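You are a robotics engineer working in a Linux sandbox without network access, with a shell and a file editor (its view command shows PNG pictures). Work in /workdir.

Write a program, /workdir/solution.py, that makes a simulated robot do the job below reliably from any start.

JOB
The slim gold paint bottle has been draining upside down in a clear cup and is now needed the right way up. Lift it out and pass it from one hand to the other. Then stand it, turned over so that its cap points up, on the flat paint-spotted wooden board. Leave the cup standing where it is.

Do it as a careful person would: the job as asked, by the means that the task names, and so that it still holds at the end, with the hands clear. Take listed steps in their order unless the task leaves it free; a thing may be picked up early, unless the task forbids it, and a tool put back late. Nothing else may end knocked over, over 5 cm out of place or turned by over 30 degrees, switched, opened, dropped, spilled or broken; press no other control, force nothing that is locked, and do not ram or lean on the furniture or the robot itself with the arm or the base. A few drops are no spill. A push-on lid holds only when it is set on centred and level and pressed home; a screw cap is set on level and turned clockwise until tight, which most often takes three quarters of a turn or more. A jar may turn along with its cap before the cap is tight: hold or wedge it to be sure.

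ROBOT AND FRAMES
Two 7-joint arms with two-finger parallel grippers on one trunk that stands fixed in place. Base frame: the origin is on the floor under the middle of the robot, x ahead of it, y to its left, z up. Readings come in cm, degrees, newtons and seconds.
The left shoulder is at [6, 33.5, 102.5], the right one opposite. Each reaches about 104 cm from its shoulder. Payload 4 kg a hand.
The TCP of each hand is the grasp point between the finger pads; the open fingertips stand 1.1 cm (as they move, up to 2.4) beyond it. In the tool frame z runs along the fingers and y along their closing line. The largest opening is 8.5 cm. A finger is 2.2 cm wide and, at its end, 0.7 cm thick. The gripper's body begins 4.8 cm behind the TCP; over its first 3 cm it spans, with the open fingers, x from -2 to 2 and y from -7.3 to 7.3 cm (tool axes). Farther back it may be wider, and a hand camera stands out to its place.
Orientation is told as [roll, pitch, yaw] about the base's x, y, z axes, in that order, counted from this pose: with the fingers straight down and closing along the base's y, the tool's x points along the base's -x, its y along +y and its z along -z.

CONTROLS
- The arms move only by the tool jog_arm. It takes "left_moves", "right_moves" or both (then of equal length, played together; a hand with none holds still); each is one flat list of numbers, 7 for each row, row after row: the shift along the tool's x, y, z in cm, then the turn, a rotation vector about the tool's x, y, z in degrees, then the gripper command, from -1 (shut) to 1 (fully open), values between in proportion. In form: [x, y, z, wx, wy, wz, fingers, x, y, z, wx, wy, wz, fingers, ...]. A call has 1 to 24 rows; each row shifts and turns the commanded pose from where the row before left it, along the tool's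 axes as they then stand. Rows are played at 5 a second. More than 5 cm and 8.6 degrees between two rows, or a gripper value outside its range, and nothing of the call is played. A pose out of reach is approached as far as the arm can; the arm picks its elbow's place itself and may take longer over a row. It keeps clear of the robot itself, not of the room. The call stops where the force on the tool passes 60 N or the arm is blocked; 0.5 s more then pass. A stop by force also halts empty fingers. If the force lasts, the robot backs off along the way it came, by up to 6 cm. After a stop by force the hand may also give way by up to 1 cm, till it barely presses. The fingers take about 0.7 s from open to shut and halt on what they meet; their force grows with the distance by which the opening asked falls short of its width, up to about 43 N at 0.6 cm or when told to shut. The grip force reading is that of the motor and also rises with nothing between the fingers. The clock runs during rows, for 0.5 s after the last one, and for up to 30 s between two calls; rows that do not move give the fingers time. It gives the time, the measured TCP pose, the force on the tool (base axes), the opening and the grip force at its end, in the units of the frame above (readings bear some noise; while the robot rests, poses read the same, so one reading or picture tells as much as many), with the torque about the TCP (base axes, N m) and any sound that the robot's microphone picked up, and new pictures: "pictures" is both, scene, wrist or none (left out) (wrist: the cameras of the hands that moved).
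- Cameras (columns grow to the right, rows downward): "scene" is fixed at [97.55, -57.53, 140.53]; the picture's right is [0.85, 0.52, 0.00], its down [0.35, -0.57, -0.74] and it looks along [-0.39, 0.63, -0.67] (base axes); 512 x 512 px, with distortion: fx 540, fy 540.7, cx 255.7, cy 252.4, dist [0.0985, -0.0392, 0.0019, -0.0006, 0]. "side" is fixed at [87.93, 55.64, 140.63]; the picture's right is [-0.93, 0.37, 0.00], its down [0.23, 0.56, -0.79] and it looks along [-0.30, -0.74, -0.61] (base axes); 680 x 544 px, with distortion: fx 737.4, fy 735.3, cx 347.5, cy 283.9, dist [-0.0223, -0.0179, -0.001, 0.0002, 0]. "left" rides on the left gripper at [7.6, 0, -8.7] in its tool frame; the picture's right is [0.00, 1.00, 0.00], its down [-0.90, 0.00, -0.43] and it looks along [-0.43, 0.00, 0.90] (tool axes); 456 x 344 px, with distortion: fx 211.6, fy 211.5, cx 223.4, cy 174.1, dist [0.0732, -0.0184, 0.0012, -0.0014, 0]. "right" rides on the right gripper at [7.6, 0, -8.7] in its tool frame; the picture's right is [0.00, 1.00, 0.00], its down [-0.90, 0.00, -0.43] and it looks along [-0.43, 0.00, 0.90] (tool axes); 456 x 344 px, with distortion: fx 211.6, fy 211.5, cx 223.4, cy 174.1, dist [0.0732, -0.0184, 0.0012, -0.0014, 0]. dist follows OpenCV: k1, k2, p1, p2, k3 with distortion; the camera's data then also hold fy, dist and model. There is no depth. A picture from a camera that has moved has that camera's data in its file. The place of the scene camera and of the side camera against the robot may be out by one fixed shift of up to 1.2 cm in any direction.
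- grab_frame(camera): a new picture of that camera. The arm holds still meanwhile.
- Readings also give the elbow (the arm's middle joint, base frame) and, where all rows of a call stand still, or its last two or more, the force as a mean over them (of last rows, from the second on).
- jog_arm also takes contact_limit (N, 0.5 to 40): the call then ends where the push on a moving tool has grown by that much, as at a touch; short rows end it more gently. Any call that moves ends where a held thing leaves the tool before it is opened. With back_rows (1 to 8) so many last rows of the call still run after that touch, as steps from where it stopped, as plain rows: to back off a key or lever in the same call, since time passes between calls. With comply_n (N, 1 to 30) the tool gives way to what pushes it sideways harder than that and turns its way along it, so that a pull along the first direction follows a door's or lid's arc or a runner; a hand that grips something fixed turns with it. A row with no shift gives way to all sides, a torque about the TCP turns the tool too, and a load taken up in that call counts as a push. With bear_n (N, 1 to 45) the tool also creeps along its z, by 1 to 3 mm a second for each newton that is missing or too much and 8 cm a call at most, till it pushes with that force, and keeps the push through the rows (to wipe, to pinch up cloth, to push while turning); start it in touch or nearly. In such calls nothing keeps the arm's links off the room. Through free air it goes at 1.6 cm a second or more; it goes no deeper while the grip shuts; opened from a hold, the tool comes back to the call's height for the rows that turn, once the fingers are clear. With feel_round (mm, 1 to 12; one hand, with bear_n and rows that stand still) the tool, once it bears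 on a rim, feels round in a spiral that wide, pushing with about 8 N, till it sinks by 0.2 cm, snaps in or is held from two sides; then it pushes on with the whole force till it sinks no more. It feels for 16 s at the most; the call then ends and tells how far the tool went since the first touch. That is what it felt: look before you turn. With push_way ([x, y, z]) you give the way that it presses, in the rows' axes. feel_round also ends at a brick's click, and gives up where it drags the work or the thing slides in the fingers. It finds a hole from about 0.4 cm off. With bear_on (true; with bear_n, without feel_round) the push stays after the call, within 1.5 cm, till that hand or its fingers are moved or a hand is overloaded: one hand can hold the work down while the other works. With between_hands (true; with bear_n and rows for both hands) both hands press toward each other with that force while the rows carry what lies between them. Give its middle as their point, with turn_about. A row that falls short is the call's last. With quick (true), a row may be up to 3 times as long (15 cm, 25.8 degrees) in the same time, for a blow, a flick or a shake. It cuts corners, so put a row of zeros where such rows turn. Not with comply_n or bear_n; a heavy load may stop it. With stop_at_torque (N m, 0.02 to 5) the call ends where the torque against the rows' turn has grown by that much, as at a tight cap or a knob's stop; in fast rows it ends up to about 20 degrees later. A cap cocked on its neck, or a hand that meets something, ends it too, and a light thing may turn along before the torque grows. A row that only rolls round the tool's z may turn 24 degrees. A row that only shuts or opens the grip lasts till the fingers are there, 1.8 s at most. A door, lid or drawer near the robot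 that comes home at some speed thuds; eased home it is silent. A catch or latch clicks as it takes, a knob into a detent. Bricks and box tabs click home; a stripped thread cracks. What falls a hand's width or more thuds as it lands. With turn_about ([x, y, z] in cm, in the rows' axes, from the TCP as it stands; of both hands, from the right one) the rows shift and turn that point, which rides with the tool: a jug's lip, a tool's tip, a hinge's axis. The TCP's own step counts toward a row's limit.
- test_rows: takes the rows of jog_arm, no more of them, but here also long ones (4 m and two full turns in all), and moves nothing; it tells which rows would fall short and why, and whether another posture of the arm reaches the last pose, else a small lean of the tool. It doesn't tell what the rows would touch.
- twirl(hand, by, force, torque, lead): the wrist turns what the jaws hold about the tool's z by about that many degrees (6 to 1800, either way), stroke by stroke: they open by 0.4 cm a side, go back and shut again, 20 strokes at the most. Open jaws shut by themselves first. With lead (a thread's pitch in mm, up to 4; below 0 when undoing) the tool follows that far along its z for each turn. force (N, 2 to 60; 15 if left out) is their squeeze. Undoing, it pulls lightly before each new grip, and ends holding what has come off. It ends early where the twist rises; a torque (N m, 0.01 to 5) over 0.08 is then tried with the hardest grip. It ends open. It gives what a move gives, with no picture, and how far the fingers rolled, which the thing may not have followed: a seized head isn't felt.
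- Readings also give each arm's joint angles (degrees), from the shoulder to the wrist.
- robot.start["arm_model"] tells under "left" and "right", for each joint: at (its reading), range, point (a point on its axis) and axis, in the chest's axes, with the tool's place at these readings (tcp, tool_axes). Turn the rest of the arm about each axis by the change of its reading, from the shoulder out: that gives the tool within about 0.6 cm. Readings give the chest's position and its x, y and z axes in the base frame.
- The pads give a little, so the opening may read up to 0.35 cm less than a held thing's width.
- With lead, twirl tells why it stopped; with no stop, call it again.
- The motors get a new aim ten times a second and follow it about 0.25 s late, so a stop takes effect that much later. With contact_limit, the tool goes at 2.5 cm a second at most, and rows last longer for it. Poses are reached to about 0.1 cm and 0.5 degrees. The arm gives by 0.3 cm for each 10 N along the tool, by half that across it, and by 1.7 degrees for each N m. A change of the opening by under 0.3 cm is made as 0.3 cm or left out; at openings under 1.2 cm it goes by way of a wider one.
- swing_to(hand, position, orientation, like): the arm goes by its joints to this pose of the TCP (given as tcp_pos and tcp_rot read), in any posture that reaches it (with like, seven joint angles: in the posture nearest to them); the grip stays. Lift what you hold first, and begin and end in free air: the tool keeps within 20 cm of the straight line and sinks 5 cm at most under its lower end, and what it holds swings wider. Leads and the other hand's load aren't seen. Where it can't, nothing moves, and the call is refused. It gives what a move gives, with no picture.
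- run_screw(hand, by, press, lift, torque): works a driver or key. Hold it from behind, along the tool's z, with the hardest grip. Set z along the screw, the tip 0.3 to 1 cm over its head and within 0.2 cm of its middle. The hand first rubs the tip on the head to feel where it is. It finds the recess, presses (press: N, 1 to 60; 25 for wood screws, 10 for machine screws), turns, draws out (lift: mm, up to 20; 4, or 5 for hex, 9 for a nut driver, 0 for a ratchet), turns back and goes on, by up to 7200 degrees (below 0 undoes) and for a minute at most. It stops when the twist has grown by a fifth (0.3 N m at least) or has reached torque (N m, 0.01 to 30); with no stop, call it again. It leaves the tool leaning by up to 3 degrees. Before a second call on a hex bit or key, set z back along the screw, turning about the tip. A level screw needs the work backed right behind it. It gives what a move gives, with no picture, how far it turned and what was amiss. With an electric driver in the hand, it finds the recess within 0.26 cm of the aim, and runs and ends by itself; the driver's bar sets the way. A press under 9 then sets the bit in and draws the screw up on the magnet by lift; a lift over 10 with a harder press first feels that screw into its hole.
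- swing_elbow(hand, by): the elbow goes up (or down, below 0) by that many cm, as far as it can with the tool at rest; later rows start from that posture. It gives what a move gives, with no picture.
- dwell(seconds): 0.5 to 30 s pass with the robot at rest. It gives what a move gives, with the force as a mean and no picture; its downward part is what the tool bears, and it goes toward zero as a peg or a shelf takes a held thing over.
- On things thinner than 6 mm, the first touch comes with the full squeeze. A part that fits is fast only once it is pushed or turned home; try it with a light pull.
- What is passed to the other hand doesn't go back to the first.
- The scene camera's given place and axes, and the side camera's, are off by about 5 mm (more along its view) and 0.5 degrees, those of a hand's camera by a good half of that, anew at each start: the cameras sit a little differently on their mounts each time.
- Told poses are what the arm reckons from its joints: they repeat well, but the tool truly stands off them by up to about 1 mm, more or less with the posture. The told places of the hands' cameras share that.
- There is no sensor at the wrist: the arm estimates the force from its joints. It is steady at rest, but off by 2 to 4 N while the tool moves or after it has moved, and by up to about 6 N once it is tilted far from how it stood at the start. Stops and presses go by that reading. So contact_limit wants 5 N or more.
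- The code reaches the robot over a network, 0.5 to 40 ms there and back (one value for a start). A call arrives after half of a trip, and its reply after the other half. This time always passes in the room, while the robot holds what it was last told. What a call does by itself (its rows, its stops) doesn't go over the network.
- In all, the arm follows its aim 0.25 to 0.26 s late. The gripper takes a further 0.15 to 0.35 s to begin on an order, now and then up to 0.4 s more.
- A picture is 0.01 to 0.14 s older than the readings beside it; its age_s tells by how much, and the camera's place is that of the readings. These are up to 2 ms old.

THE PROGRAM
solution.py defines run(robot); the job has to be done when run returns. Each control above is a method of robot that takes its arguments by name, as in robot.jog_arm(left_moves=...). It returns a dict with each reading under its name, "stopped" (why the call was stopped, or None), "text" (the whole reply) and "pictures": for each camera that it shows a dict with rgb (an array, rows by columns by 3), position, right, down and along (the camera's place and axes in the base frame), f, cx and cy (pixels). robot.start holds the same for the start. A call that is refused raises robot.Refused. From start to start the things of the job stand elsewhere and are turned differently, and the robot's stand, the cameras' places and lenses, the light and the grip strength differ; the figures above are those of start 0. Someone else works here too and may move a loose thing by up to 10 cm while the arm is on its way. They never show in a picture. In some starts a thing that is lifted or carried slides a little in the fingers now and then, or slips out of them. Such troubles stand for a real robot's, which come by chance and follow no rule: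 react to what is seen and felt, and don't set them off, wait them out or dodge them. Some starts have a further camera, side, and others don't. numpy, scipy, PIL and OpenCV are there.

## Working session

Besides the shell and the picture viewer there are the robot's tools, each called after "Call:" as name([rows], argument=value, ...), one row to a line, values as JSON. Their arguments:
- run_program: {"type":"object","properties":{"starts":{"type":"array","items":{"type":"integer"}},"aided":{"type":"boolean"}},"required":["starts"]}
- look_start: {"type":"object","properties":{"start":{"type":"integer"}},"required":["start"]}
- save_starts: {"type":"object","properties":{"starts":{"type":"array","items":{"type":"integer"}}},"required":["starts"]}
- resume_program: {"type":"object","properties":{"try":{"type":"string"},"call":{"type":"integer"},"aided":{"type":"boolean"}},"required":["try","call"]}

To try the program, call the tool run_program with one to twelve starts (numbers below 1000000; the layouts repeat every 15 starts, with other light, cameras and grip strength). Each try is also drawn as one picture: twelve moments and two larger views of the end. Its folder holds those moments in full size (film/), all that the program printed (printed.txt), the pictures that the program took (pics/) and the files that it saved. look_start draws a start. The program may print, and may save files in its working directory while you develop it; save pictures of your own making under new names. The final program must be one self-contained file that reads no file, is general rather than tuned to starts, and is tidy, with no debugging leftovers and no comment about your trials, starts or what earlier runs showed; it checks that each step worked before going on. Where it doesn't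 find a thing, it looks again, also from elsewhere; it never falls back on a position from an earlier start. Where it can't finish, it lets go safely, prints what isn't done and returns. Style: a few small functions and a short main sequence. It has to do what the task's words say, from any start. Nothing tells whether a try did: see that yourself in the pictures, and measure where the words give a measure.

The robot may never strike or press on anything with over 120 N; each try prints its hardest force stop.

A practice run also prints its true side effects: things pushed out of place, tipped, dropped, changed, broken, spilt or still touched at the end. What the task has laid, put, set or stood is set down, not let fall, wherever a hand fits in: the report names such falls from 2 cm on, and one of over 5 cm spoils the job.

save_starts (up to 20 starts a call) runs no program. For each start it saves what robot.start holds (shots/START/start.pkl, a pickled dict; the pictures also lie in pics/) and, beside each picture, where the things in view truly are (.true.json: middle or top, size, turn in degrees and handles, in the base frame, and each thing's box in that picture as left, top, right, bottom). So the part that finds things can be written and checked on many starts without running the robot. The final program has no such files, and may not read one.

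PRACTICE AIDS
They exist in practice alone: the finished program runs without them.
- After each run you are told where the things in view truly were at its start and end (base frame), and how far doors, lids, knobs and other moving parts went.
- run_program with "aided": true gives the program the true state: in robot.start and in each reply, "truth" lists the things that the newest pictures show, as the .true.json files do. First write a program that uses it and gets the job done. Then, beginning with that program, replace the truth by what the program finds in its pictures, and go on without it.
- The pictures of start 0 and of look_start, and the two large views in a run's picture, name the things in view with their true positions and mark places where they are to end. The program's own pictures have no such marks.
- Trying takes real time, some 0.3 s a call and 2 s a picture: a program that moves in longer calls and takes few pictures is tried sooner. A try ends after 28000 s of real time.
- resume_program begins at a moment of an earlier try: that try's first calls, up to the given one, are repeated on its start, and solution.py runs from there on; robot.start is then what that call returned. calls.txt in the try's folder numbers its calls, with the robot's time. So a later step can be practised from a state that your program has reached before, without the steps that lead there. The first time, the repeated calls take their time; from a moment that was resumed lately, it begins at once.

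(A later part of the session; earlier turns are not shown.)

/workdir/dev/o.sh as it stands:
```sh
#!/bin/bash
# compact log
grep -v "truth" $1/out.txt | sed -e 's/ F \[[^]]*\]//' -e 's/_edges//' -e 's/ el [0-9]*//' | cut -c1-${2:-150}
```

Call:
run_program(starts=[15,16,17,18,19,20,21,22,23,24], aided=true)

```text
start 15: the program ran to its end; ended at 245 s after 129 calls; force stops 0; side effects: drip cup tipped; drip cup was pushed out of place; drip cup was to be left alone; picture: runs/013_start15/film.png
truly, at the start (base frame, cm): gold paint bottle middle [84.2, 13.8, 86.4], turned -54.0 degrees; drying board middle [82.5, -16.5, 76.3], turned -4.0 degrees
truly, at the end (base frame, cm): gold paint bottle middle [83.0, 38.2, 78.2], turned 154.0 degrees; drying board middle [82.5, -16.5, 76.3], turned -4.0 degrees; gold paint bottle cap middle [86.9, 45.7, 78.1], turned 154.0 degrees; rough plaster cast middle [101.0, 15.0, 76.6], turned -90.0 degrees; grey floor tile middle [98.0, -26.0, 76.4], turned -85.0 degrees; single doorway tile middle [98.0, -17.5, 78.9], turned -90.0 degrees; open tile box middle [100.5, 55.0, 77.7], turned -90.0 degrees; plaster mixing bowl middle [113.0, 27.0, 79.0], turned -90.0 degrees; stirring rod middle [106.5, 7.5, 76.3], turned 0.0 degrees; basing gravel tub middle [113.0, 40.0, 79.3], turned -90.0 degrees
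truly, parts that move: turntable power key slides from 0 (shut) to 2 (open) mm: -0 at the start, -0 to -0 on the way, -0 at the end
Trouble: the left hand fell short
Trouble: the bottle has moved
Trouble: the bottle has moved
Trouble: the bottle has moved
Trouble: the bottle has moved
Trouble: the bottle has moved
Not done: the bottle is not standing on the board, nor has it changed hands.

start 16: the program ran to its end; ended at 106 s after 69 calls; force stops 0; side effects: drip cup tipped; drip cup was pushed out of place; gold paint was dropped, not set down; picture: runs/013_start16/film.png
truly, at the start (base frame, cm): gold paint bottle middle [79.2, 13.8, 86.4], turned -54.0 degrees; drying board middle [74.3, -15.1, 76.3], turned -106.0 degrees
truly, at the end (base frame, cm): gold paint bottle middle [87.5, 22.7, 78.2], turned -41.0 degrees; drying board middle [74.3, -15.1, 76.3], turned -106.0 degrees; clear drip cup middle [83.4, 18.0, 79.1], turned -50.0 degrees; gold paint bottle cap middle [82.0, 16.4, 78.2], turned -41.0 degrees; grey floor tile middle [93.0, -26.0, 76.4], turned -85.0 degrees; single doorway tile middle [93.0, -17.5, 78.9], turned -90.0 degrees; rough plaster cast middle [96.0, 15.0, 76.6], turned -90.0 degrees
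Trouble: the bottle has slipped while being lifted
Trouble: no hand can get at the bottle
Trouble: no hand can get at the bottle
Trouble: no hand can get at the bottle
Trouble: no hand can get at the bottle
Trouble: no hand can get at the bottle
Not done: the bottle is not standing on the board, nor has it changed hands.

start 17: the program ran to its end; ended at 168 s after 95 calls; force stops 0; side effects: none; picture: runs/013_start17/film.png
truly, at the start (base frame, cm): gold paint bottle middle [79.2, 8.9, 86.4], turned -54.0 degrees; drying board middle [75.9, -19.0, 76.3], turned 83.0 degrees
truly, at the end (base frame, cm): gold paint bottle middle [70.6, -26.8, 84.3], turned -98.0 degrees; drying board middle [70.8, -26.5, 76.3], turned 81.0 degrees; gold paint bottle cap middle [70.6, -26.8, 92.7], turned -98.0 degrees; single doorway tile middle [93.0, -22.5, 78.9], turned -90.0 degrees; clear drip cup middle [80.0, 10.0, 81.0], turned -90.0 degrees; grey floor tile middle [93.0, -31.0, 76.4], turned -85.0 degrees; primed floor tile middle [101.5, -23.0, 76.4], turned -89.0 degrees
Trouble: the bottle has left the left hand
Done: the bottle has changed hands and stands cap up on the board.

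start 18: the program ran to its end; ended at 114 s after 66 calls; force stops 0; side effects: none; picture: runs/013_start18/film.png
truly, at the start (base frame, cm): gold paint bottle middle [74.2, 3.8, 86.4], turned -54.0 degrees; drying board middle [65.3, -18.9, 76.3], turned 167.0 degrees; clear drip cup middle [75.0, 5.0, 81.0], turned -90.0 degrees; gold paint bottle cap middle [74.9, 4.8, 78.1], turned -54.0 degrees
truly, at the end (base frame, cm): gold paint bottle middle [65.1, -18.3, 84.3], turned -65.0 degrees; drying board middle [65.3, -18.9, 76.3], turned 167.0 degrees; gold paint bottle cap middle [65.1, -18.3, 92.7], turned -65.0 degrees; clear drip cup middle [74.9, 5.0, 81.0], turned -89.0 degrees; single doorway tile middle [88.0, -27.5, 78.9], turned -90.0 degrees; grey floor tile middle [88.0, -36.0, 76.4], turned -85.0 degrees; rough plaster cast middle [91.0, 5.0, 76.6], turned -90.0 degrees; primed floor tile middle [96.5, -28.0, 76.4], turned -89.0 degrees
Done: the bottle has changed hands and stands cap up on the board.

start 19: the program ran to its end; ended at 203 s after 122 calls; force stops 0; side effects: none; picture: runs/013_start19/film.png
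truly, at the start (base frame, cm): gold paint bottle middle [79.2, 8.8, 86.4], turned -54.0 degrees; drying board middle [71.5, -17.8, 76.3], turned -55.0 degrees
truly, at the end (base frame, cm): gold paint bottle middle [71.3, -18.1, 84.3], turned -7.0 degrees; drying board middle [71.5, -17.8, 76.3], turned -55.0 degrees; gold paint bottle cap middle [71.3, -18.1, 92.7], turned -7.0 degrees; clear drip cup middle [80.1, 10.1, 81.0], turned -90.0 degrees; single doorway tile middle [93.0, -22.5, 78.9], turned -90.0 degrees; grey floor tile middle [93.0, -31.0, 76.4], turned -85.0 degrees; rough plaster cast middle [96.0, 10.0, 76.6], turned -90.0 degrees; yellow stippling brush middle [100.2, -7.4, 76.4], turned -6.0 degrees
Trouble: the bottle has left the left hand
Trouble: the grip leaves no room for the other hand
Done: the bottle has changed hands and stands cap up on the board.

start 20: the program ran to its end; ended at 159 s after 96 calls; force stops 0; side effects: gold paint was dropped, not set down; picture: runs/013_start20/film.png
truly, at the start (base frame, cm): gold paint bottle middle [84.2, 8.8, 86.4], turned -54.0 degrees; drying board middle [85.5, -15.2, 76.3], turned -96.0 degrees; clear drip cup middle [85.0, 10.0, 81.0], turned -90.0 degrees; gold paint bottle cap middle [84.9, 9.8, 78.1], turned -54.0 degrees
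truly, at the end (base frame, cm): gold paint bottle middle [85.3, -15.2, 84.3], turned -50.0 degrees; drying board middle [85.5, -15.2, 76.3], turned -96.0 degrees; gold paint bottle cap middle [85.3, -15.2, 92.7], turned -50.0 degrees; clear drip cup middle [85.0, 10.0, 81.0], turned -90.0 degrees; single doorway tile middle [98.0, -22.5, 78.9], turned -90.0 degrees; grey floor tile middle [98.0, -31.0, 76.4], turned -85.0 degrees; primed floor tile middle [106.5, -23.0, 76.4], turned -89.0 degrees; bare floor tile middle [106.5, -31.0, 76.3], turned -93.0 degrees; red basecoat brush middle [106.5, -13.2, 76.4], turned 5.0 degrees; yellow stippling brush middle [105.2, -7.4, 76.4], turned -6.0 degrees; rough plaster cast middle [101.0, 10.0, 76.6], turned -90.0 degrees; blue mop brush middle [107.2, -2.8, 76.4], turned 1.0 degrees; stirring rod middle [106.5, 2.5, 76.3], turned 0.0 degrees; brown paint pot lid middle [116.5, -21.2, 79.9], turned -90.0 degrees; earth stone paint bottle cap middle [112.8, -43.6, 87.0], turned -98.0 degrees; black ink pot lid middle [116.5, -30.0, 79.9], turned -90.0 degrees
Trouble: the bottle has left the right hand
Done: the bottle has changed hands and stands cap up on the board.

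start 21: the program ran to its end; ended at 164 s after 98 calls; force stops 0; side effects: gold paint was dropped, not set down; picture: runs/013_start21/film.png
truly, at the start (base frame, cm): gold paint bottle middle [84.2, 8.8, 86.4], turned -54.0 degrees; drying board middle [75.1, -7.5, 76.3], turned 111.0 degrees
truly, at the end (base frame, cm): gold paint bottle middle [75.0, -7.1, 84.3], turned -59.0 degrees; drying board middle [75.1, -7.5, 76.3], turned 111.0 degrees; gold paint bottle cap middle [75.0, -7.1, 92.7], turned -59.0 degrees; clear drip cup middle [85.0, 10.0, 81.0], turned -90.0 degrees; single doorway tile middle [98.0, -22.5, 78.9], turned -90.0 degrees; grey floor tile middle [98.0, -31.0, 76.4], turned -85.0 degrees
Trouble: the bottle has left the right hand
Done: the bottle has changed hands and stands cap up on the board.

start 22: the program ran to its end; ended at 104 s after 64 calls; force stops 0; side effects: none; picture: runs/013_start22/film.png
truly, at the start (base frame, cm): gold paint bottle middle [74.2, 13.8, 86.4], turned -54.0 degrees; drying board middle [71.5, -25.5, 76.3], turned 32.0 degrees
truly, at the end (base frame, cm): gold paint bottle middle [71.2, -25.7, 84.3], turned 169.0 degrees; drying board middle [71.5, -25.5, 76.3], turned 32.0 degrees; gold paint bottle cap middle [71.2, -25.7, 92.7], turned 169.0 degrees; single doorway tile middle [88.0, -17.5, 78.9], turned -90.0 degrees; grey floor tile middle [88.0, -26.0, 76.4], turned -85.0 degrees; clear drip cup middle [75.0, 15.0, 81.0], turned -90.0 degrees; primed floor tile middle [96.5, -18.0, 76.4], turned -89.0 degrees; bare floor tile middle [96.5, -26.0, 76.3], turned -93.0 degrees; red basecoat brush middle [96.5, -8.2, 76.4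], turned 5.0 degrees; yellow stippling brush middle [95.2, -2.4, 76.4], turned -6.0 degrees
Done: the bottle has changed hands and stands cap up on the board.

start 23: the program ran to its end; ended at 115 s after 68 calls; force stops 0; side effects: none; picture: runs/013_start23/film.png
truly, at the start (base frame, cm): gold paint bottle middle [74.2, 8.8, 86.4], turned -54.0 degrees; drying board middle [64.0, -6.1, 76.3], turned 139.0 degrees; clear drip cup middle [75.0, 10.0, 81.0], turned -90.0 degrees
truly, at the end (base frame, cm): gold paint bottle middle [64.0, -6.1, 84.3], turned -46.0 degrees; drying board middle [64.0, -6.1, 76.3], turned 139.0 degrees; gold paint bottle cap middle [64.0, -6.1, 92.7], turned -46.0 degrees; clear drip cup middle [75.1, 10.1, 81.0], turned -90.0 degrees; single doorway tile middle [88.0, -22.5, 78.9], turned -90.0 degrees; grey floor tile middle [88.0, -31.0, 76.4], turned -85.0 degrees; rough plaster cast middle [91.0, 10.0, 76.6], turned -90.0 degrees
Done: the bottle has changed hands and stands cap up on the board.

start 24: the program ran to its end; ended at 118 s after 68 calls; force stops 0; side effects: none; picture: runs/013_start24/film.png
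truly, at the start (base frame, cm): gold paint bottle middle [74.2, 3.8, 86.4], turned -54.0 degrees; drying board middle [74.0, -31.3, 76.3], turned -150.0 degrees
truly, at the end (base frame, cm): gold paint bottle middle [74.2, -31.6, 84.3], turned -50.0 degrees; drying board middle [74.0, -31.3, 76.3], turned -150.0 degrees; gold paint bottle cap middle [74.2, -31.6, 92.7], turned -50.0 degrees; grey floor tile middle [88.0, -36.0, 76.4], turned -85.0 degrees; clear drip cup middle [75.0, 5.0, 81.0], turned -90.0 degrees; single doorway tile middle [88.0, -27.5, 78.9], turned -90.0 degrees; bare floor tile middle [96.5, -36.0, 76.3], turned -93.0 degrees; primed floor tile middle [96.5, -28.0, 76.4], turned -89.0 degrees; earth stone paint bottle cap middle [102.8, -48.6, 87.0], turned -98.0 degrees; earth stone paint bottle middle [102.8, -48.6, 81.1], turned -98.0 degrees; red basecoat brush middle [96.5, -18.2, 76.4], turned 5.0 degrees; rough plaster cast middle [91.0, 5.0, 76.6], turned -90.0 degrees
Done: the bottle has changed hands and stands cap up on the board.
```

```bash
cd /workdir && grep -n "board', \[" runs/013_start17/out.txt | sed -e "s/.*truth//" | grep -o "('board', \[[^]]*\]" | uniq -c; dev/o.sh runs/013_start17
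```

```text
      8 ('board', [75.9, -19.0, 76.3]
      6 ('board', [75.9, -19.1, 76.3]
     11 ('board', [70.8, -26.5, 76.3]
PLAN [['drop', 'left', 2]]
5 swing l t 3.8 [65.26, 26.19, 103.33] w 8.52 0.1 [-23, 27, -47, 93, 42, 41, 84]  
6 swing l t 7.3 [72.34, 31.25, 100.86] w 8.52 0.0 [-40, 37, -47, 102, 65, 1, 32]  
7 swing l t 10.8 [62.37, 27.97, 99.02] w 8.52 0.0 [-55, 49, -44, 112, 97, -40, -29]  
8 swing r t 15.2 [62.92, -18.38, 100.43] w 8.52 0.1 [-27, 28, -51, 102, 34, 24, 73]  
9 swing r t 19.4 [62.4, -12.0, 98.97] w 8.52 0.1 [-34, 47, -45, 119, 56, -36, 1]  
   fit bottle [79.28  8.96 87.33  0.07  0.12 -0.99] [0.43 0.36]
14 swing l t 28.1 [69.91, 15.68, 93.65] w 8.52 0.0 [-31, 57, -44, 114, 34, -39, 30]  
   fit bottle [79.22  8.96 87.18  0.1   0.16 -1.33] [0.49 0.38]
19 jog_a l t 35.9 [75.14, 11.46, 91.66] w 7.64 0.1 [-22, 62, -42, 104, 32, -36, 30]  
   fit bottle [79.16  8.98 87.24  0.07  0.16 -1.21] [0.48 0.37]
24 jog_a l t 42.6 [78.97, 8.61, 90.33] w 7.64 0.1 [-18, 65, -42, 94, 31, -31, 28]  
25 jog_a l t 44.8 [78.97, 8.6, 90.33] w 4.4 33.5 [-17, 65, -42, 94, 31, -31, 28]  
26 jog_a l t 46.7 [78.93, 8.64, 103.44] w 4.4 33.2 [-21, 52, -48, 93, 29, -18, 22]  
27 swing r t 49.6 [60.17, -28.55, 98.99] w 8.52 0.0 [-57, 48, -44, 115, 97, -42, -27]  
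28 swing l t 53.4 [78.93, 2.32, 107.03] w 4.4 33.4 [-17, 56, -52, 90, 33, -24, -37]  
### DROP left
31 swing l t 60.8 [78.26, -3.49, 106.33] w 0.0 25.8 [-13, 63, -53, 87, 38, -32, -98]  
32 swing l t 64.5 [76.84, -8.55, 101.01] w 0.0 25.9 [-9, 75, -56, 85, 44, -39, -159]  
33 jog_a l t 66.0 [76.82, -8.62, 91.95] w 0.0 25.4 [-9, 87, -57, 81, 52, -41, -155]  
34 jog_a l t 68.1 [76.83, -8.61, 91.95] w 7.64 0.0 [-9, 87, -57, 81, 52, -41, -155]  
35 jog_a l t 69.8 [69.11, 0.7, 90.98] w 7.64 0.0 [-22, 85, -53, 102, 53, -50, -149]  
36 jog_a l t 70.9 [69.15, 0.62, 98.93] w 7.64 0.1 [-23, 75, -57, 105, 46, -46, -150]  
37 jog_a r t 72.2 [60.18, -28.56, 98.99] w 7.72 0.1 [-57, 48, -43, 115, 97, -42, -27]  
38 swing l t 76.9 [64.71, 5.12, 102.57] w 7.64 0.1 [-29, 58, -52, 114, 49, -42, -72]  
39 swing l t 81.4 [60.25, 11.47, 98.96] w 7.64 0.1 [-34, 46, -45, 123, 53, -39, 4]  
40 swing r t 82.2 [60.17, -28.55, 98.99] w 7.72 0.1 [-57, 48, -43, 115, 97, -42, -27]  
   fit bottle [67.35 -9.64 78.16  0.73  1.07 -0.04] [0.49 0.45]
45 swing r t 89.8 [76.03, -31.53, 96.12] w 7.72 0.1 [-32, 42, -42, 95, 58, 7, -89]  
46 swing r t 93.9 [63.73, -14.95, 92.0] w 7.72 0.0 [-7, 45, -40, 74, 23, 58, -155]  
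   fit bottle [67.45 -9.64 78.31  0.65  0.95 -0.04] [0.48 0.53]
51 jog_a r t 101.0 [64.68, -13.67, 84.25] w 7.72 0.0 [-5, 52, -36, 77, 26, 50, -157]  
   fit bottle [67.39 -9.62 78.3   0.67  0.97 -0.01] [0.47 0.56]
56 jog_a r t 107.7 [65.23, -12.66, 79.32] w 7.72 0.0 [-4, 56, -35, 78, 28, 43, -159]  
57 jog_a r t 109.9 [65.27, -12.7, 79.34] w 4.4 33.5 [-4, 56, -35, 78, 28, 43, -159]  
58 jog_a r t 111.8 [65.33, -12.72, 92.36] w 4.4 33.5 [-5, 47, -40, 70, 24, 59, -157]  
59 swing l t 112.6 [60.23, 11.44, 98.98] w 7.64 0.0 [-34, 46, -45, 123, 53, -39, 4]  
60 swing r t 117.3 [76.86, -8.6, 101.04] w 4.4 34.2 [-35, 90, -80, 92, 66, -16, -156]  
61 jog_a r t 118.8 [76.81, -8.48, 91.97] w 4.4 33.4 [-35, 105, -84, 88, 82, -12, -158]  
   fit bottle [78.07 -7.01 95.65  0.11  0.13  0.98] [0.57]
63 jog_a l t 126.6 [72.51, 0.87, 100.47] w 7.64 0.0 [-20, 57, -53, 95, 55, -17, -12]  
   fit bottle [78.   -7.05 95.36  0.11  0.13  0.99] [0.57]
65 jog_a l t 132.0 [78.21, -6.7, 97.65] w 7.64 0.0 [-8, 65, -52, 79, 55, -12, -11]  
66 jog_a l t 133.9 [78.23, -6.74, 97.65] w 4.36 34.0 [-8, 65, -52, 79, 55, -12, -11]  
67 jog_a r t 135.6 [76.85, -8.47, 91.95] w 7.72 0.1 [-35, 105, -84, 88, 82, -12, -157]  
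68 jog_a r t 138.1 [65.3, -22.11, 90.46] w 7.72 0.0 [-58, 96, -66, 107, 98, -26, -175]  
69 swing r t 142.0 [66.18, -35.88, 96.98] w 7.72 0.1 [-64, 71, -52, 99, 112, -44, -114]  
70 swing r t 146.5 [60.19, -47.55, 99.02] w 7.72 0.0 [-70, 55, -41, 91, 129, -59, -53]  
   fit board [ 70.75 -26.67  80.89] [0.44]
74 swing l t 152.2 [70.73, -26.64, 97.93] w 4.36 33.2 [52, 55, 11, 74, -21, -20, 8]  
75 swing r t 153.2 [54.92, -47.39, 98.98] w 7.72 0.0 [-76, 54, -42, 96, 131, -62, -50]  
   fit bottle [ 70.87 -26.78  95.71   0.01  -0.     0.94] [0.44]
   fit board [ 70.65 -26.71  80.83] [0.45]
80 jog_a l t 156.6 [70.47, -26.57, 87.78] w 4.36 33.4 [52, 65, 10, 75, -18, -31, 3]  
   fit bottle [ 70.61 -26.66  85.49  -0.02   0.01   0.94] [0.35]
   fit board [ 70.63 -26.78  80.46] [0.37]
85 jog_a l t 160.7 [70.54, -26.62, 85.88] w 4.36 33.2 [51, 67, 9, 74, -18, -32, 3] STOP stopped in row 9 (left hand): the force on the tool changed by
   fit bottle [ 70.67 -26.7   83.57  -0.02   0.01   0.94] [0.32]
87 jog_a l t 163.2 [70.46, -26.56, 85.88] w 7.64 0.1 [51, 66, 9, 74, -17, -32, 3]  
88 jog_a l t 164.7 [59.51, -18.89, 90.09] w 7.64 0.0 [55, 52, 8, 105, -17, -49, 1]  
   fit bottle [ 70.78 -26.63  83.56  -0.01  -0.     1.28] [0.55 0.41]
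   fit board [ 70.65 -26.78  80.48] [0.43]
```

View /workdir/runs/013_start17/film.png

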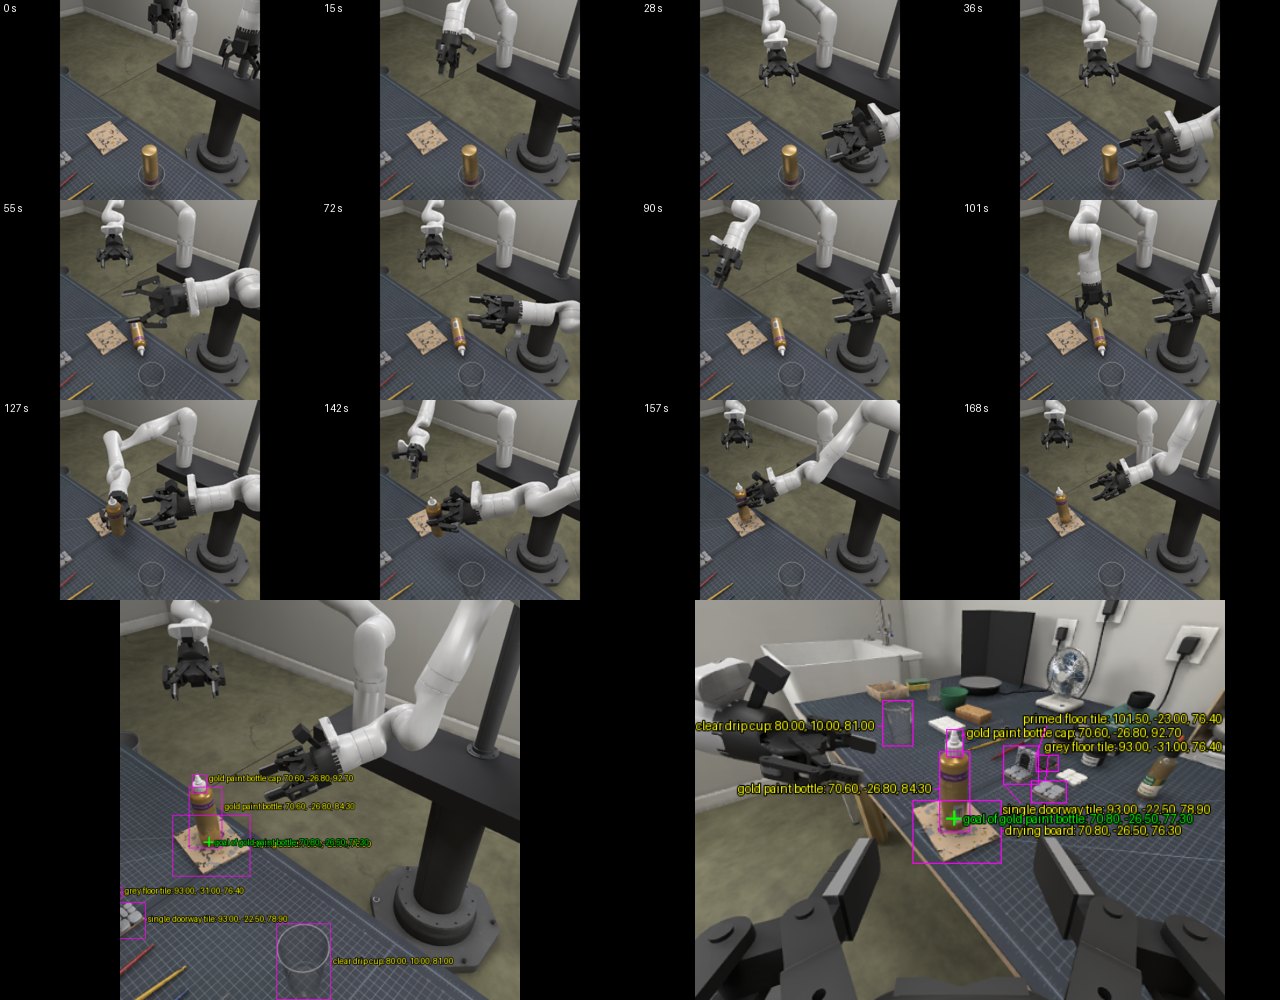

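```bash
cd /workdir && dev/o.sh runs/013_start15 | sed -n 12,70p; grep "truth left" runs/013_start15/out.txt | uniq | cut -c1-200
```

```text
24 jog_a l t 44.6 [83.79, 13.33, 90.35] w 7.62 0.1 [-22, 71, -44, 85, 51, -28, 14]  
25 jog_a l t 46.3 [83.79, 13.37, 90.37] w 4.4 26.2 [-23, 71, -44, 85, 51, -28, 14]  
26 jog_a l t 47.3 [83.74, 13.4, 94.11] w 4.4 26.1 [-23, 67, -46, 85, 51, -26, 12]  
### DROP left
29 swing r t 53.4 [65.72, -24.42, 98.97] w 8.51 0.2 [-48, 51, -44, 108, 92, -38, -28]  
30 swing l t 57.1 [83.35, 5.63, 100.45] w 4.37 26.5 [-21, 70, -56, 82, 54, -24, -44]  
31 swing l t 60.7 [82.6, -0.33, 102.94] w 4.37 27.1 [-18, 76, -64, 78, 57, -23, -102]  
32 swing l t 64.1 [82.34, -4.42, 101.06] w 4.37 26.9 [-16, 88, -76, 74, 60, -19, -156]  
33 jog_a l t 65.6 [82.15, -4.56, 94.58] w 4.37 26.5 [-16, 95, -79, 72, 67, -14, -150]  
34 jog_a r t 67.8 [65.73, -24.36, 99.03] w 7.73 0.0 [-48, 51, -44, 108, 92, -38, -28]  
35 jog_a l t 69.2 [82.53, -3.66, 97.5] w 4.37 26.9 [-17, 95, -81, 73, 66, -17, -154]  
36 swing l t 73.5 [87.37, -0.32, 89.16] w 4.37 26.7 [-12, 84, -71, 60, 59, 10, -86]  
37 swing l t 77.3 [89.09, 10.31, 83.85] w 4.37 26.3 [-8, 78, -62, 47, 59, 38, -24]  
38 swing l t 81.6 [86.59, 22.36, 87.34] w 4.37 26.3 [-3, 71, -53, 33, 56, 65, 41]  ['heard: thud']
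39 swing l t 86.4 [78.7, 30.86, 92.17] w 4.37 26.1 [1, 69, -47, 19, 57, 94, 106]  
40 jog_a l t 91.7 [78.75, 30.92, 82.72] w 4.37 26.5 [-3, 72, -45, 32, 57, 82, 98]  
41 jog_a l t 94.8 [78.82, 30.94, 78.41] w 4.37 26.2 [-3, 75, -44, 35, 57, 78, 96] STOP stopped in row 12 (left hand): the force on the tool changed by
42 jog_a l t 96.5 [78.82, 30.94, 78.41] w 7.62 0.0 [-3, 75, -44, 35, 57, 78, 97]  
43 jog_a l t 97.8 [77.34, 28.5, 90.06] w 7.62 0.1 [0, 67, -44, 31, 53, 88, 99]  
44 jog_a l t 99.1 [77.3, 28.5, 99.06] w 7.62 0.1 [8, 68, -41, 3, 53, 104, 114]  
45 swing r t 100.6 [65.71, -24.35, 98.95] w 7.73 0.1 [-48, 51, -44, 108, 92, -38, -27]  
46 swing l t 104.9 [90.46, 30.01, 100.33] w 7.62 0.0 [-14, 54, -41, 58, 59, 35, 52]  
47 swing l t 109.0 [65.7, 15.53, 99.02] w 7.62 0.1 [-38, 50, -46, 113, 69, -34, -10]  
   fit bottle [80.54 32.64 80.19  0.48  1.08 -0.2 ] [0.01 0.36]
52 swing l t 116.7 [83.23, 27.59, 96.16] w 7.62 0.0 [-23, 51, -44, 76, 53, 23, 44]  
53 swing l t 120.3 [76.86, 29.05, 93.62] w 7.62 0.1 [-8, 60, -47, 40, 44, 81, 92]  
   fit bottle [82.38 37.52 78.28  0.5   0.95 -0.07] [0.56 0.33]
58 jog_a l t 125.0 [76.8, 29.11, 93.54] w 7.62 0.1 [-9, 60, -47, 40, 44, 81, 92]  
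59 jog_a l t 126.5 [74.69, 28.8, 105.37] w 7.62 0.0 [-4, 55, -46, 25, 42, 96, 98]  
60 jog_a l t 127.6 [74.68, 28.82, 99.02] w 7.62 0.0 [-8, 55, -46, 40, 41, 85, 93]  
61 jog_a r t 128.7 [65.71, -24.39, 99.03] w 7.73 0.1 [-48, 50, -44, 108, 92, -38, -28]  
62 swing r t 129.5 [65.71, -24.39, 99.03] w 7.73 0.1 [-48, 50, -44, 108, 92, -38, -28]  
63 swing l t 133.3 [82.73, 28.1, 98.55] w 7.62 0.1 [-22, 48, -44, 76, 53, 25, 42]  
64 swing l t 136.9 [65.64, 15.55, 99.05] w 7.62 0.1 [-38, 50, -46, 112, 70, -33, -11]  
   fit bottle [80.59 32.92 80.01  0.51  1.21 -0.21] [0.01 0.37]
69 swing l t 145.0 [83.26, 27.68, 96.26] w 7.62 0.1 [-23, 51, -45, 76, 56, 24, 41]  
70 swing l t 148.6 [76.88, 29.23, 93.39] w 7.62 0.1 [-9, 60, -46, 41, 45, 80, 91]  
   fit bottle [82.36 37.44 78.33  0.51  0.97 -0.08] [0.56 0.33]
75 jog_a l t 153.8 [76.89, 29.23, 93.34] w 7.62 0.1 [-9, 60, -46, 41, 45, 80, 91]  
76 jog_a l t 155.1 [74.67, 28.75, 105.12] w 7.62 0.0 [-4, 55, -46, 27, 42, 95, 96]  
77 jog_a l t 156.2 [74.66, 28.67, 98.97] w 7.62 0.1 [-8, 55, -45, 41, 42, 84, 91]  
78 jog_a r t 157.3 [65.71, -24.39, 99.03] w 7.73 0.1 [-48, 50, -44, 108, 92, -38, -28]  
79 swing r t 158.1 [65.71, -24.39, 99.03] w 7.73 0.1 [-48, 50, -44, 108, 92, -38, -28]  
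80 swing l t 161.9 [82.57, 27.84, 98.46] w 7.62 0.0 [-22, 48, -44, 77, 54, 24, 41]  
81 swing l t 165.5 [65.68, 15.6, 99.02] w 7.62 0.0 [-38, 50, -45, 113, 69, -34, -10]  
   fit bottle [80.49 32.62 80.17  0.53  1.27 -0.22] [0.01 0.37]
86 swing l t 174.1 [83.18, 27.42, 96.3] w 7.62 0.0 [-22, 51, -45, 76, 55, 23, 41]  
87 swing l t 177.7 [76.82, 28.92, 93.56] w 7.62 0.1 [-8, 60, -45, 40, 43, 80, 91]  
   fit bottle [82.39 37.47 78.26  0.56  1.06 -0.09] [0.56 0.33]
92 jog_a l t 182.8 [76.83, 28.93, 93.55] w 7.62 0.2 [-8, 60, -45, 40, 43, 80, 91]  
93 jog_a l t 184.1 [74.64, 28.54, 105.38] w 7.62 0.1 [-4, 55, -44, 26, 41, 96, 97]  
94 jog_a l t 185.2 [74.68, 28.49, 98.9] w 7.62 0.1 [-8, 55, -44, 41, 40, 84, 92]  
95 jog_a r t 186.3 [65.71, -24.39, 99.03] w 7.73 0.0 [-48, 50, -44, 108, 92, -38, -28]  
96 swing r t 187.1 [65.71, -24.39, 99.03] w 7.73 0.0 [-48, 50, -44, 108, 92, -38, -28]  
97 swing l t 190.9 [82.61, 28.07, 98.29] w 7.62 0.1 [-22, 48, -43, 77, 53, 24, 41]  
98 swing l t 194.5 [65.74, 15.52, 98.97] w 7.62 0.1 [-38, 50, -46, 112, 70, -34, -10]  
   fit bottle [80.56 32.84 80.06  0.5   1.13 -0.2 ] [-0.    0.37]
103 swing l t 202.7 [83.11, 27.58, 96.03] w 7.62 0.1 [-23, 51, -45, 76, 55, 23, 42]  
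104 swing l t 206.2 [76.82, 29.28, 93.43] w 7.62 0.1 [-8, 60, -44, 41, 42, 80, 92]  
   truth left [('ottle', [84.2, 13.8, 86.4], 172), ('board', [82.5, -16.5, 76.3], 0)]
   truth left [('ottle', [84.2, 13.8, 86.4], 172), ('board', [82.5, -16.5, 76.3], 0), ('p cup', [85.0, 15.0, 81.0], 0), ('e cap', [84.9, 14.8, 78.1], 172)]
   truth left [('ottle', [83.0, 38.2, 78.2], 90), ('board', [82.5, -16.5, 76.3], 0), ('e cap', [86.9, 45.7, 78.1], 90)]
```

View /workdir/runs/013_start15/film.png

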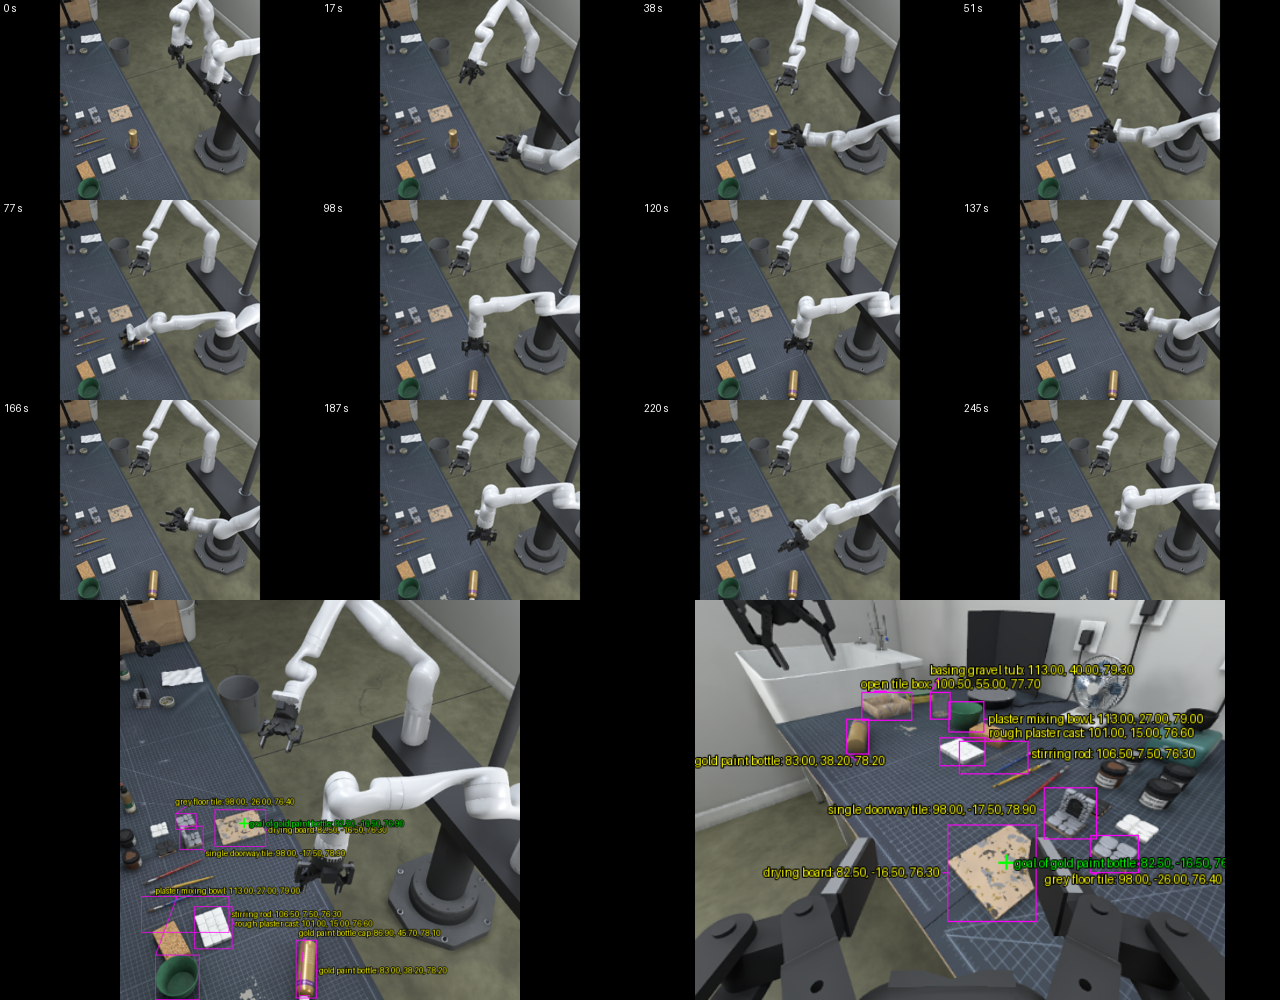

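```bash
cd /workdir && grep "^33 " runs/013_start15/out.txt; grep "^2[0-9] " runs/009_start105/out.txt | cut -c1-150; grep "^1[6-9] " runs/009_start105/out.txt | cut -c1-150;  dev/o.sh runs/013_start19 | sed -n 19,70p
```

```text
33 jog_a l t 65.6 [82.15, -4.56, 94.58] F [-9.1, 8.1, 28.4] w 4.37 26.5 [-16, 95, -79, 72, 67, -14, -150] el 100  
21 jog_a r t 54.0 [76.72, -13.67, 101.0] F [1.6, -0.8, 0.1] w 8.52 0.1 [-27, 54, -41, 87, 98, -30, -54] el 128  
23 jog_a r t 58.8 [82.56, -6.08, 98.11] F [0.9, -0.3, 0.6] w 8.52 0.1 [-15, 61, -38, 74, 99, -26, -58] el 123  
24 jog_a r t 60.5 [82.65, -6.17, 98.22] F [4.1, -2.7, -0.9] w 4.39 39.6 [-15, 61, -38, 74, 99, -26, -58] el 123  
25 jog_a l t 62.0 [82.03, -5.5, 92.01] F [0.0, -0.2, -2.2] w 7.25 0.0 [-14, 99, -78, 71, 70, -21, -156] el 96  
26 jog_a l t 63.9 [69.13, 9.75, 90.18] F [3.0, -1.1, -1.4] w 7.25 0.0 [-41, 99, -69, 103, 67, -28, -145] el 97  
27 swing l t 68.1 [60.85, 18.11, 98.84] F [1.7, -0.5, -2.0] w 7.25 0.0 [-53, 69, -58, 119, 76, -36, -78] el 118  
28 swing l t 72.1 [50.05, 24.99, 101.0] F [1.6, -0.8, -0.1] w 7.25 0.1 [-64, 38, -45, 134, 87, -47, -15] el 136  
16 jog_a l t 39.8 [83.46, 13.48, 103.98] F [1.5, -1.6, -0.2] w 4.37 38.7 [-26, 58, -53, 84, 53, -14, 6] el 125  
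17 swing l t 44.7 [82.81, 2.4, 103.24] F [1.4, 0.6, -1.1] w 4.37 38.8 [-20, 72, -63, 80, 53, -18, -74] el 116  
18 swing l t 49.5 [81.98, -5.53, 102.0] F [1.2, 0.6, -1.3] w 4.37 39.0 [-14, 85, -74, 75, 56, -21, -156] el 107  
19 jog_a l t 51.2 [82.04, -5.49, 91.99] F [1.1, -1.1, -2.0] w 4.37 39.0 [-14, 99, -78, 71, 71, -21, -156] el 96  
31 jog_a l t 62.1 [77.58, -8.89, 92.07] w 4.42 37.6 [-9, 88, -59, 79, 53, -39, -156]  
### DROP left
34 jog_a l t 66.5 [77.57, -8.89, 92.07] w 2.5 39.0 [-9, 88, -59, 79, 53, -39, -156] STOP stopped in row 3 (left hand): the force on the tool changed b
35 jog_a l t 68.4 [77.57, -8.89, 92.05] w 7.65 0.0 [-9, 88, -59, 79, 53, -39, -156]  
36 jog_a l t 69.9 [69.86, 0.31, 91.01] w 7.65 0.0 [-22, 86, -56, 100, 54, -47, -148]  
37 jog_a l t 71.0 [69.87, 0.37, 99.03] w 7.65 0.0 [-23, 77, -60, 104, 46, -44, -150]  
38 jog_a r t 72.5 [60.96, -28.78, 99.01] w 7.71 0.0 [-56, 49, -43, 113, 98, -42, -28]  
39 swing l t 77.2 [65.35, 4.68, 102.55] w 7.65 0.0 [-29, 59, -54, 113, 49, -40, -71]  
40 swing l t 81.7 [60.91, 11.16, 99.02] w 7.65 0.1 [-33, 46, -45, 122, 52, -38, 4]  
41 swing r t 82.5 [60.97, -28.78, 99.01] w 7.71 0.1 [-56, 49, -43, 113, 98, -42, -28]  
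   fit bottle [77.27 -8.11 83.16 -0.01 -0.01  1.18] [0.49 0.49]
46 swing r t 90.0 [68.31, -15.57, 92.0] w 7.71 0.0 [-33, 62, -44, 116, 40, -42, 23]  
   fit bottle [77.41 -8.24 82.7   0.02  0.01  1.65] [0.41 0.58]
51 jog_a r t 98.5 [73.69, -11.34, 83.23] w 7.71 0.0 [-23, 73, -41, 102, 39, -41, 24]  
   fit bottle [77.28 -8.31 82.93  0.03  0.02  1.18] [0.39 0.67]
56 jog_a r t 105.1 [77.28, -8.35, 82.18] w 7.71 0.0 [-18, 75, -40, 94, 37, -37, 23]  
57 jog_a r t 107.0 [77.28, -8.38, 82.25] w 4.22 38.2 [-18, 75, -40, 94, 37, -37, 23]  
58 jog_a r t 108.9 [77.26, -8.34, 95.31] w 4.16 34.1 [-20, 60, -45, 97, 32, -28, 18]  
59 swing l t 109.7 [60.92, 11.21, 99.02] w 7.65 0.0 [-33, 46, -46, 122, 52, -38, 4]  
60 swing r t 112.4 [77.59, -8.77, 100.96] w 4.16 34.4 [-24, 61, -45, 90, 70, -35, -14]  
61 jog_a r t 114.8 [77.64, -8.81, 92.07] w 4.51 27.8 [-23, 71, -41, 89, 68, -40, -5]  
   fit bottle [77.46 -9.02 86.21 -0.15 -0.18  0.91] [0.45]
63 jog_a l t 116.8 [60.92, 11.21, 99.02] w 7.65 0.1 [-33, 46, -46, 122, 52, -38, 4]  
64 jog_a r t 119.1 [77.69, -8.85, 89.76] w 4.51 26.6 [-22, 74, -40, 88, 69, -42, -4] STOP stopped in row 9 (right hand): the force on the tool changed
65 jog_a r t 121.2 [77.69, -8.85, 89.76] w 7.68 0.0 [-22, 74, -40, 88, 69, -42, -4]  
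66 jog_a r t 122.7 [69.87, -18.0, 90.76] w 7.68 0.0 [-36, 69, -38, 104, 74, -48, -1]  
67 jog_a r t 123.8 [69.95, -17.97, 99.07] w 7.68 0.0 [-38, 58, -42, 105, 75, -44, -10]  
68 swing r t 125.8 [60.92, -28.8, 99.02] w 7.68 0.1 [-57, 49, -44, 114, 98, -42, -28]  
69 swing l t 126.6 [60.91, 11.2, 99.02] w 7.65 0.1 [-33, 46, -46, 122, 52, -38, 4]  
   fit bottle [78.66 -7.94 83.13 -0.01 -0.    1.15] [0.48 0.48]
74 swing r t 134.9 [69.67, -15.46, 92.01] w 7.68 0.1 [-32, 62, -44, 113, 40, -41, 21]  
   fit bottle [78.69 -8.09 82.67  0.02  0.    1.24] [0.38 0.58]
79 jog_a r t 144.0 [74.96, -11.23, 83.17] w 7.68 0.1 [-22, 73, -40, 100, 40, -40, 22]  
   fit bottle [78.59 -8.13 82.94  0.02  0.02  1.16] [0.39 0.66]
84 jog_a r t 150.7 [78.56, -8.14, 82.2] w 7.68 0.1 [-17, 75, -40, 91, 39, -36, 21]  
85 jog_a r t 152.8 [78.64, -8.2, 82.26] w 4.19 38.3 [-17, 75, -40, 91, 38, -36, 21]  
86 jog_a r t 154.7 [78.58, -8.13, 95.2] w 4.19 38.1 [-19, 60, -45, 94, 34, -26, 16]  
87 swing l t 155.5 [60.93, 11.22, 99.0] w 7.65 0.1 [-33, 46, -46, 122, 52, -38, 4]  
88 swing r t 158.1 [77.6, -8.8, 101.0] w 4.19 38.8 [-24, 62, -45, 90, 70, -34, -13]  
89 jog_a r t 159.6 [77.57, -8.78, 91.98] w 4.19 37.8 [-23, 71, -41, 89, 68, -40, -4]  
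   fit bottle [77.7  -8.62 93.19 -0.12 -0.14  0.98] [0.53]
91 jog_a l t 167.8 [70.74, -2.51, 101.34] w 7.65 0.2 [-5, 45, -36, 100, 32, -24, 12]  
   fit bottle [77.57 -8.79 93.51 -0.12 -0.14  0.98] [0.49]
93 jog_a l t 173.1 [77.0, -9.41, 97.85] w 7.65 0.0 [5, 55, -32, 82, 31, -18, 13]  
94 jog_a l t 175.3 [76.73, -9.58, 97.84] w 4.35 38.1 [5, 55, -33, 82, 32, -17, 13]  
95 jog_a r t 177.0 [77.63, -8.82, 91.96] w 7.68 0.1 [-23, 71, -41, 89, 68, -40, -4]  
96 jog_a r t 178.9 [66.04, -22.49, 93.58] w 7.68 0.1 [-44, 64, -39, 110, 80, -49, -5]  
97 swing r t 182.2 [60.95, -47.79, 99.02] w 7.68 0.0 [-70, 56, -41, 90, 129, -60, -54]  
   fit board [ 71.29 -17.97 126.25] [0.42]
101 swing l t 186.6 [70.99, -18.24, 100.05] w 4.32 38.0 [32, 48, -13, 86, -19, -28, 25]  
102 swing r t 188.4 [55.01, -38.21, 99.03] w 7.68 0.0 [-73, 51, -46, 111, 119, -50, -40]  
   fit bottle [ 71.26 -18.38  95.05   0.02  -0.01   0.94] [0.48]
```

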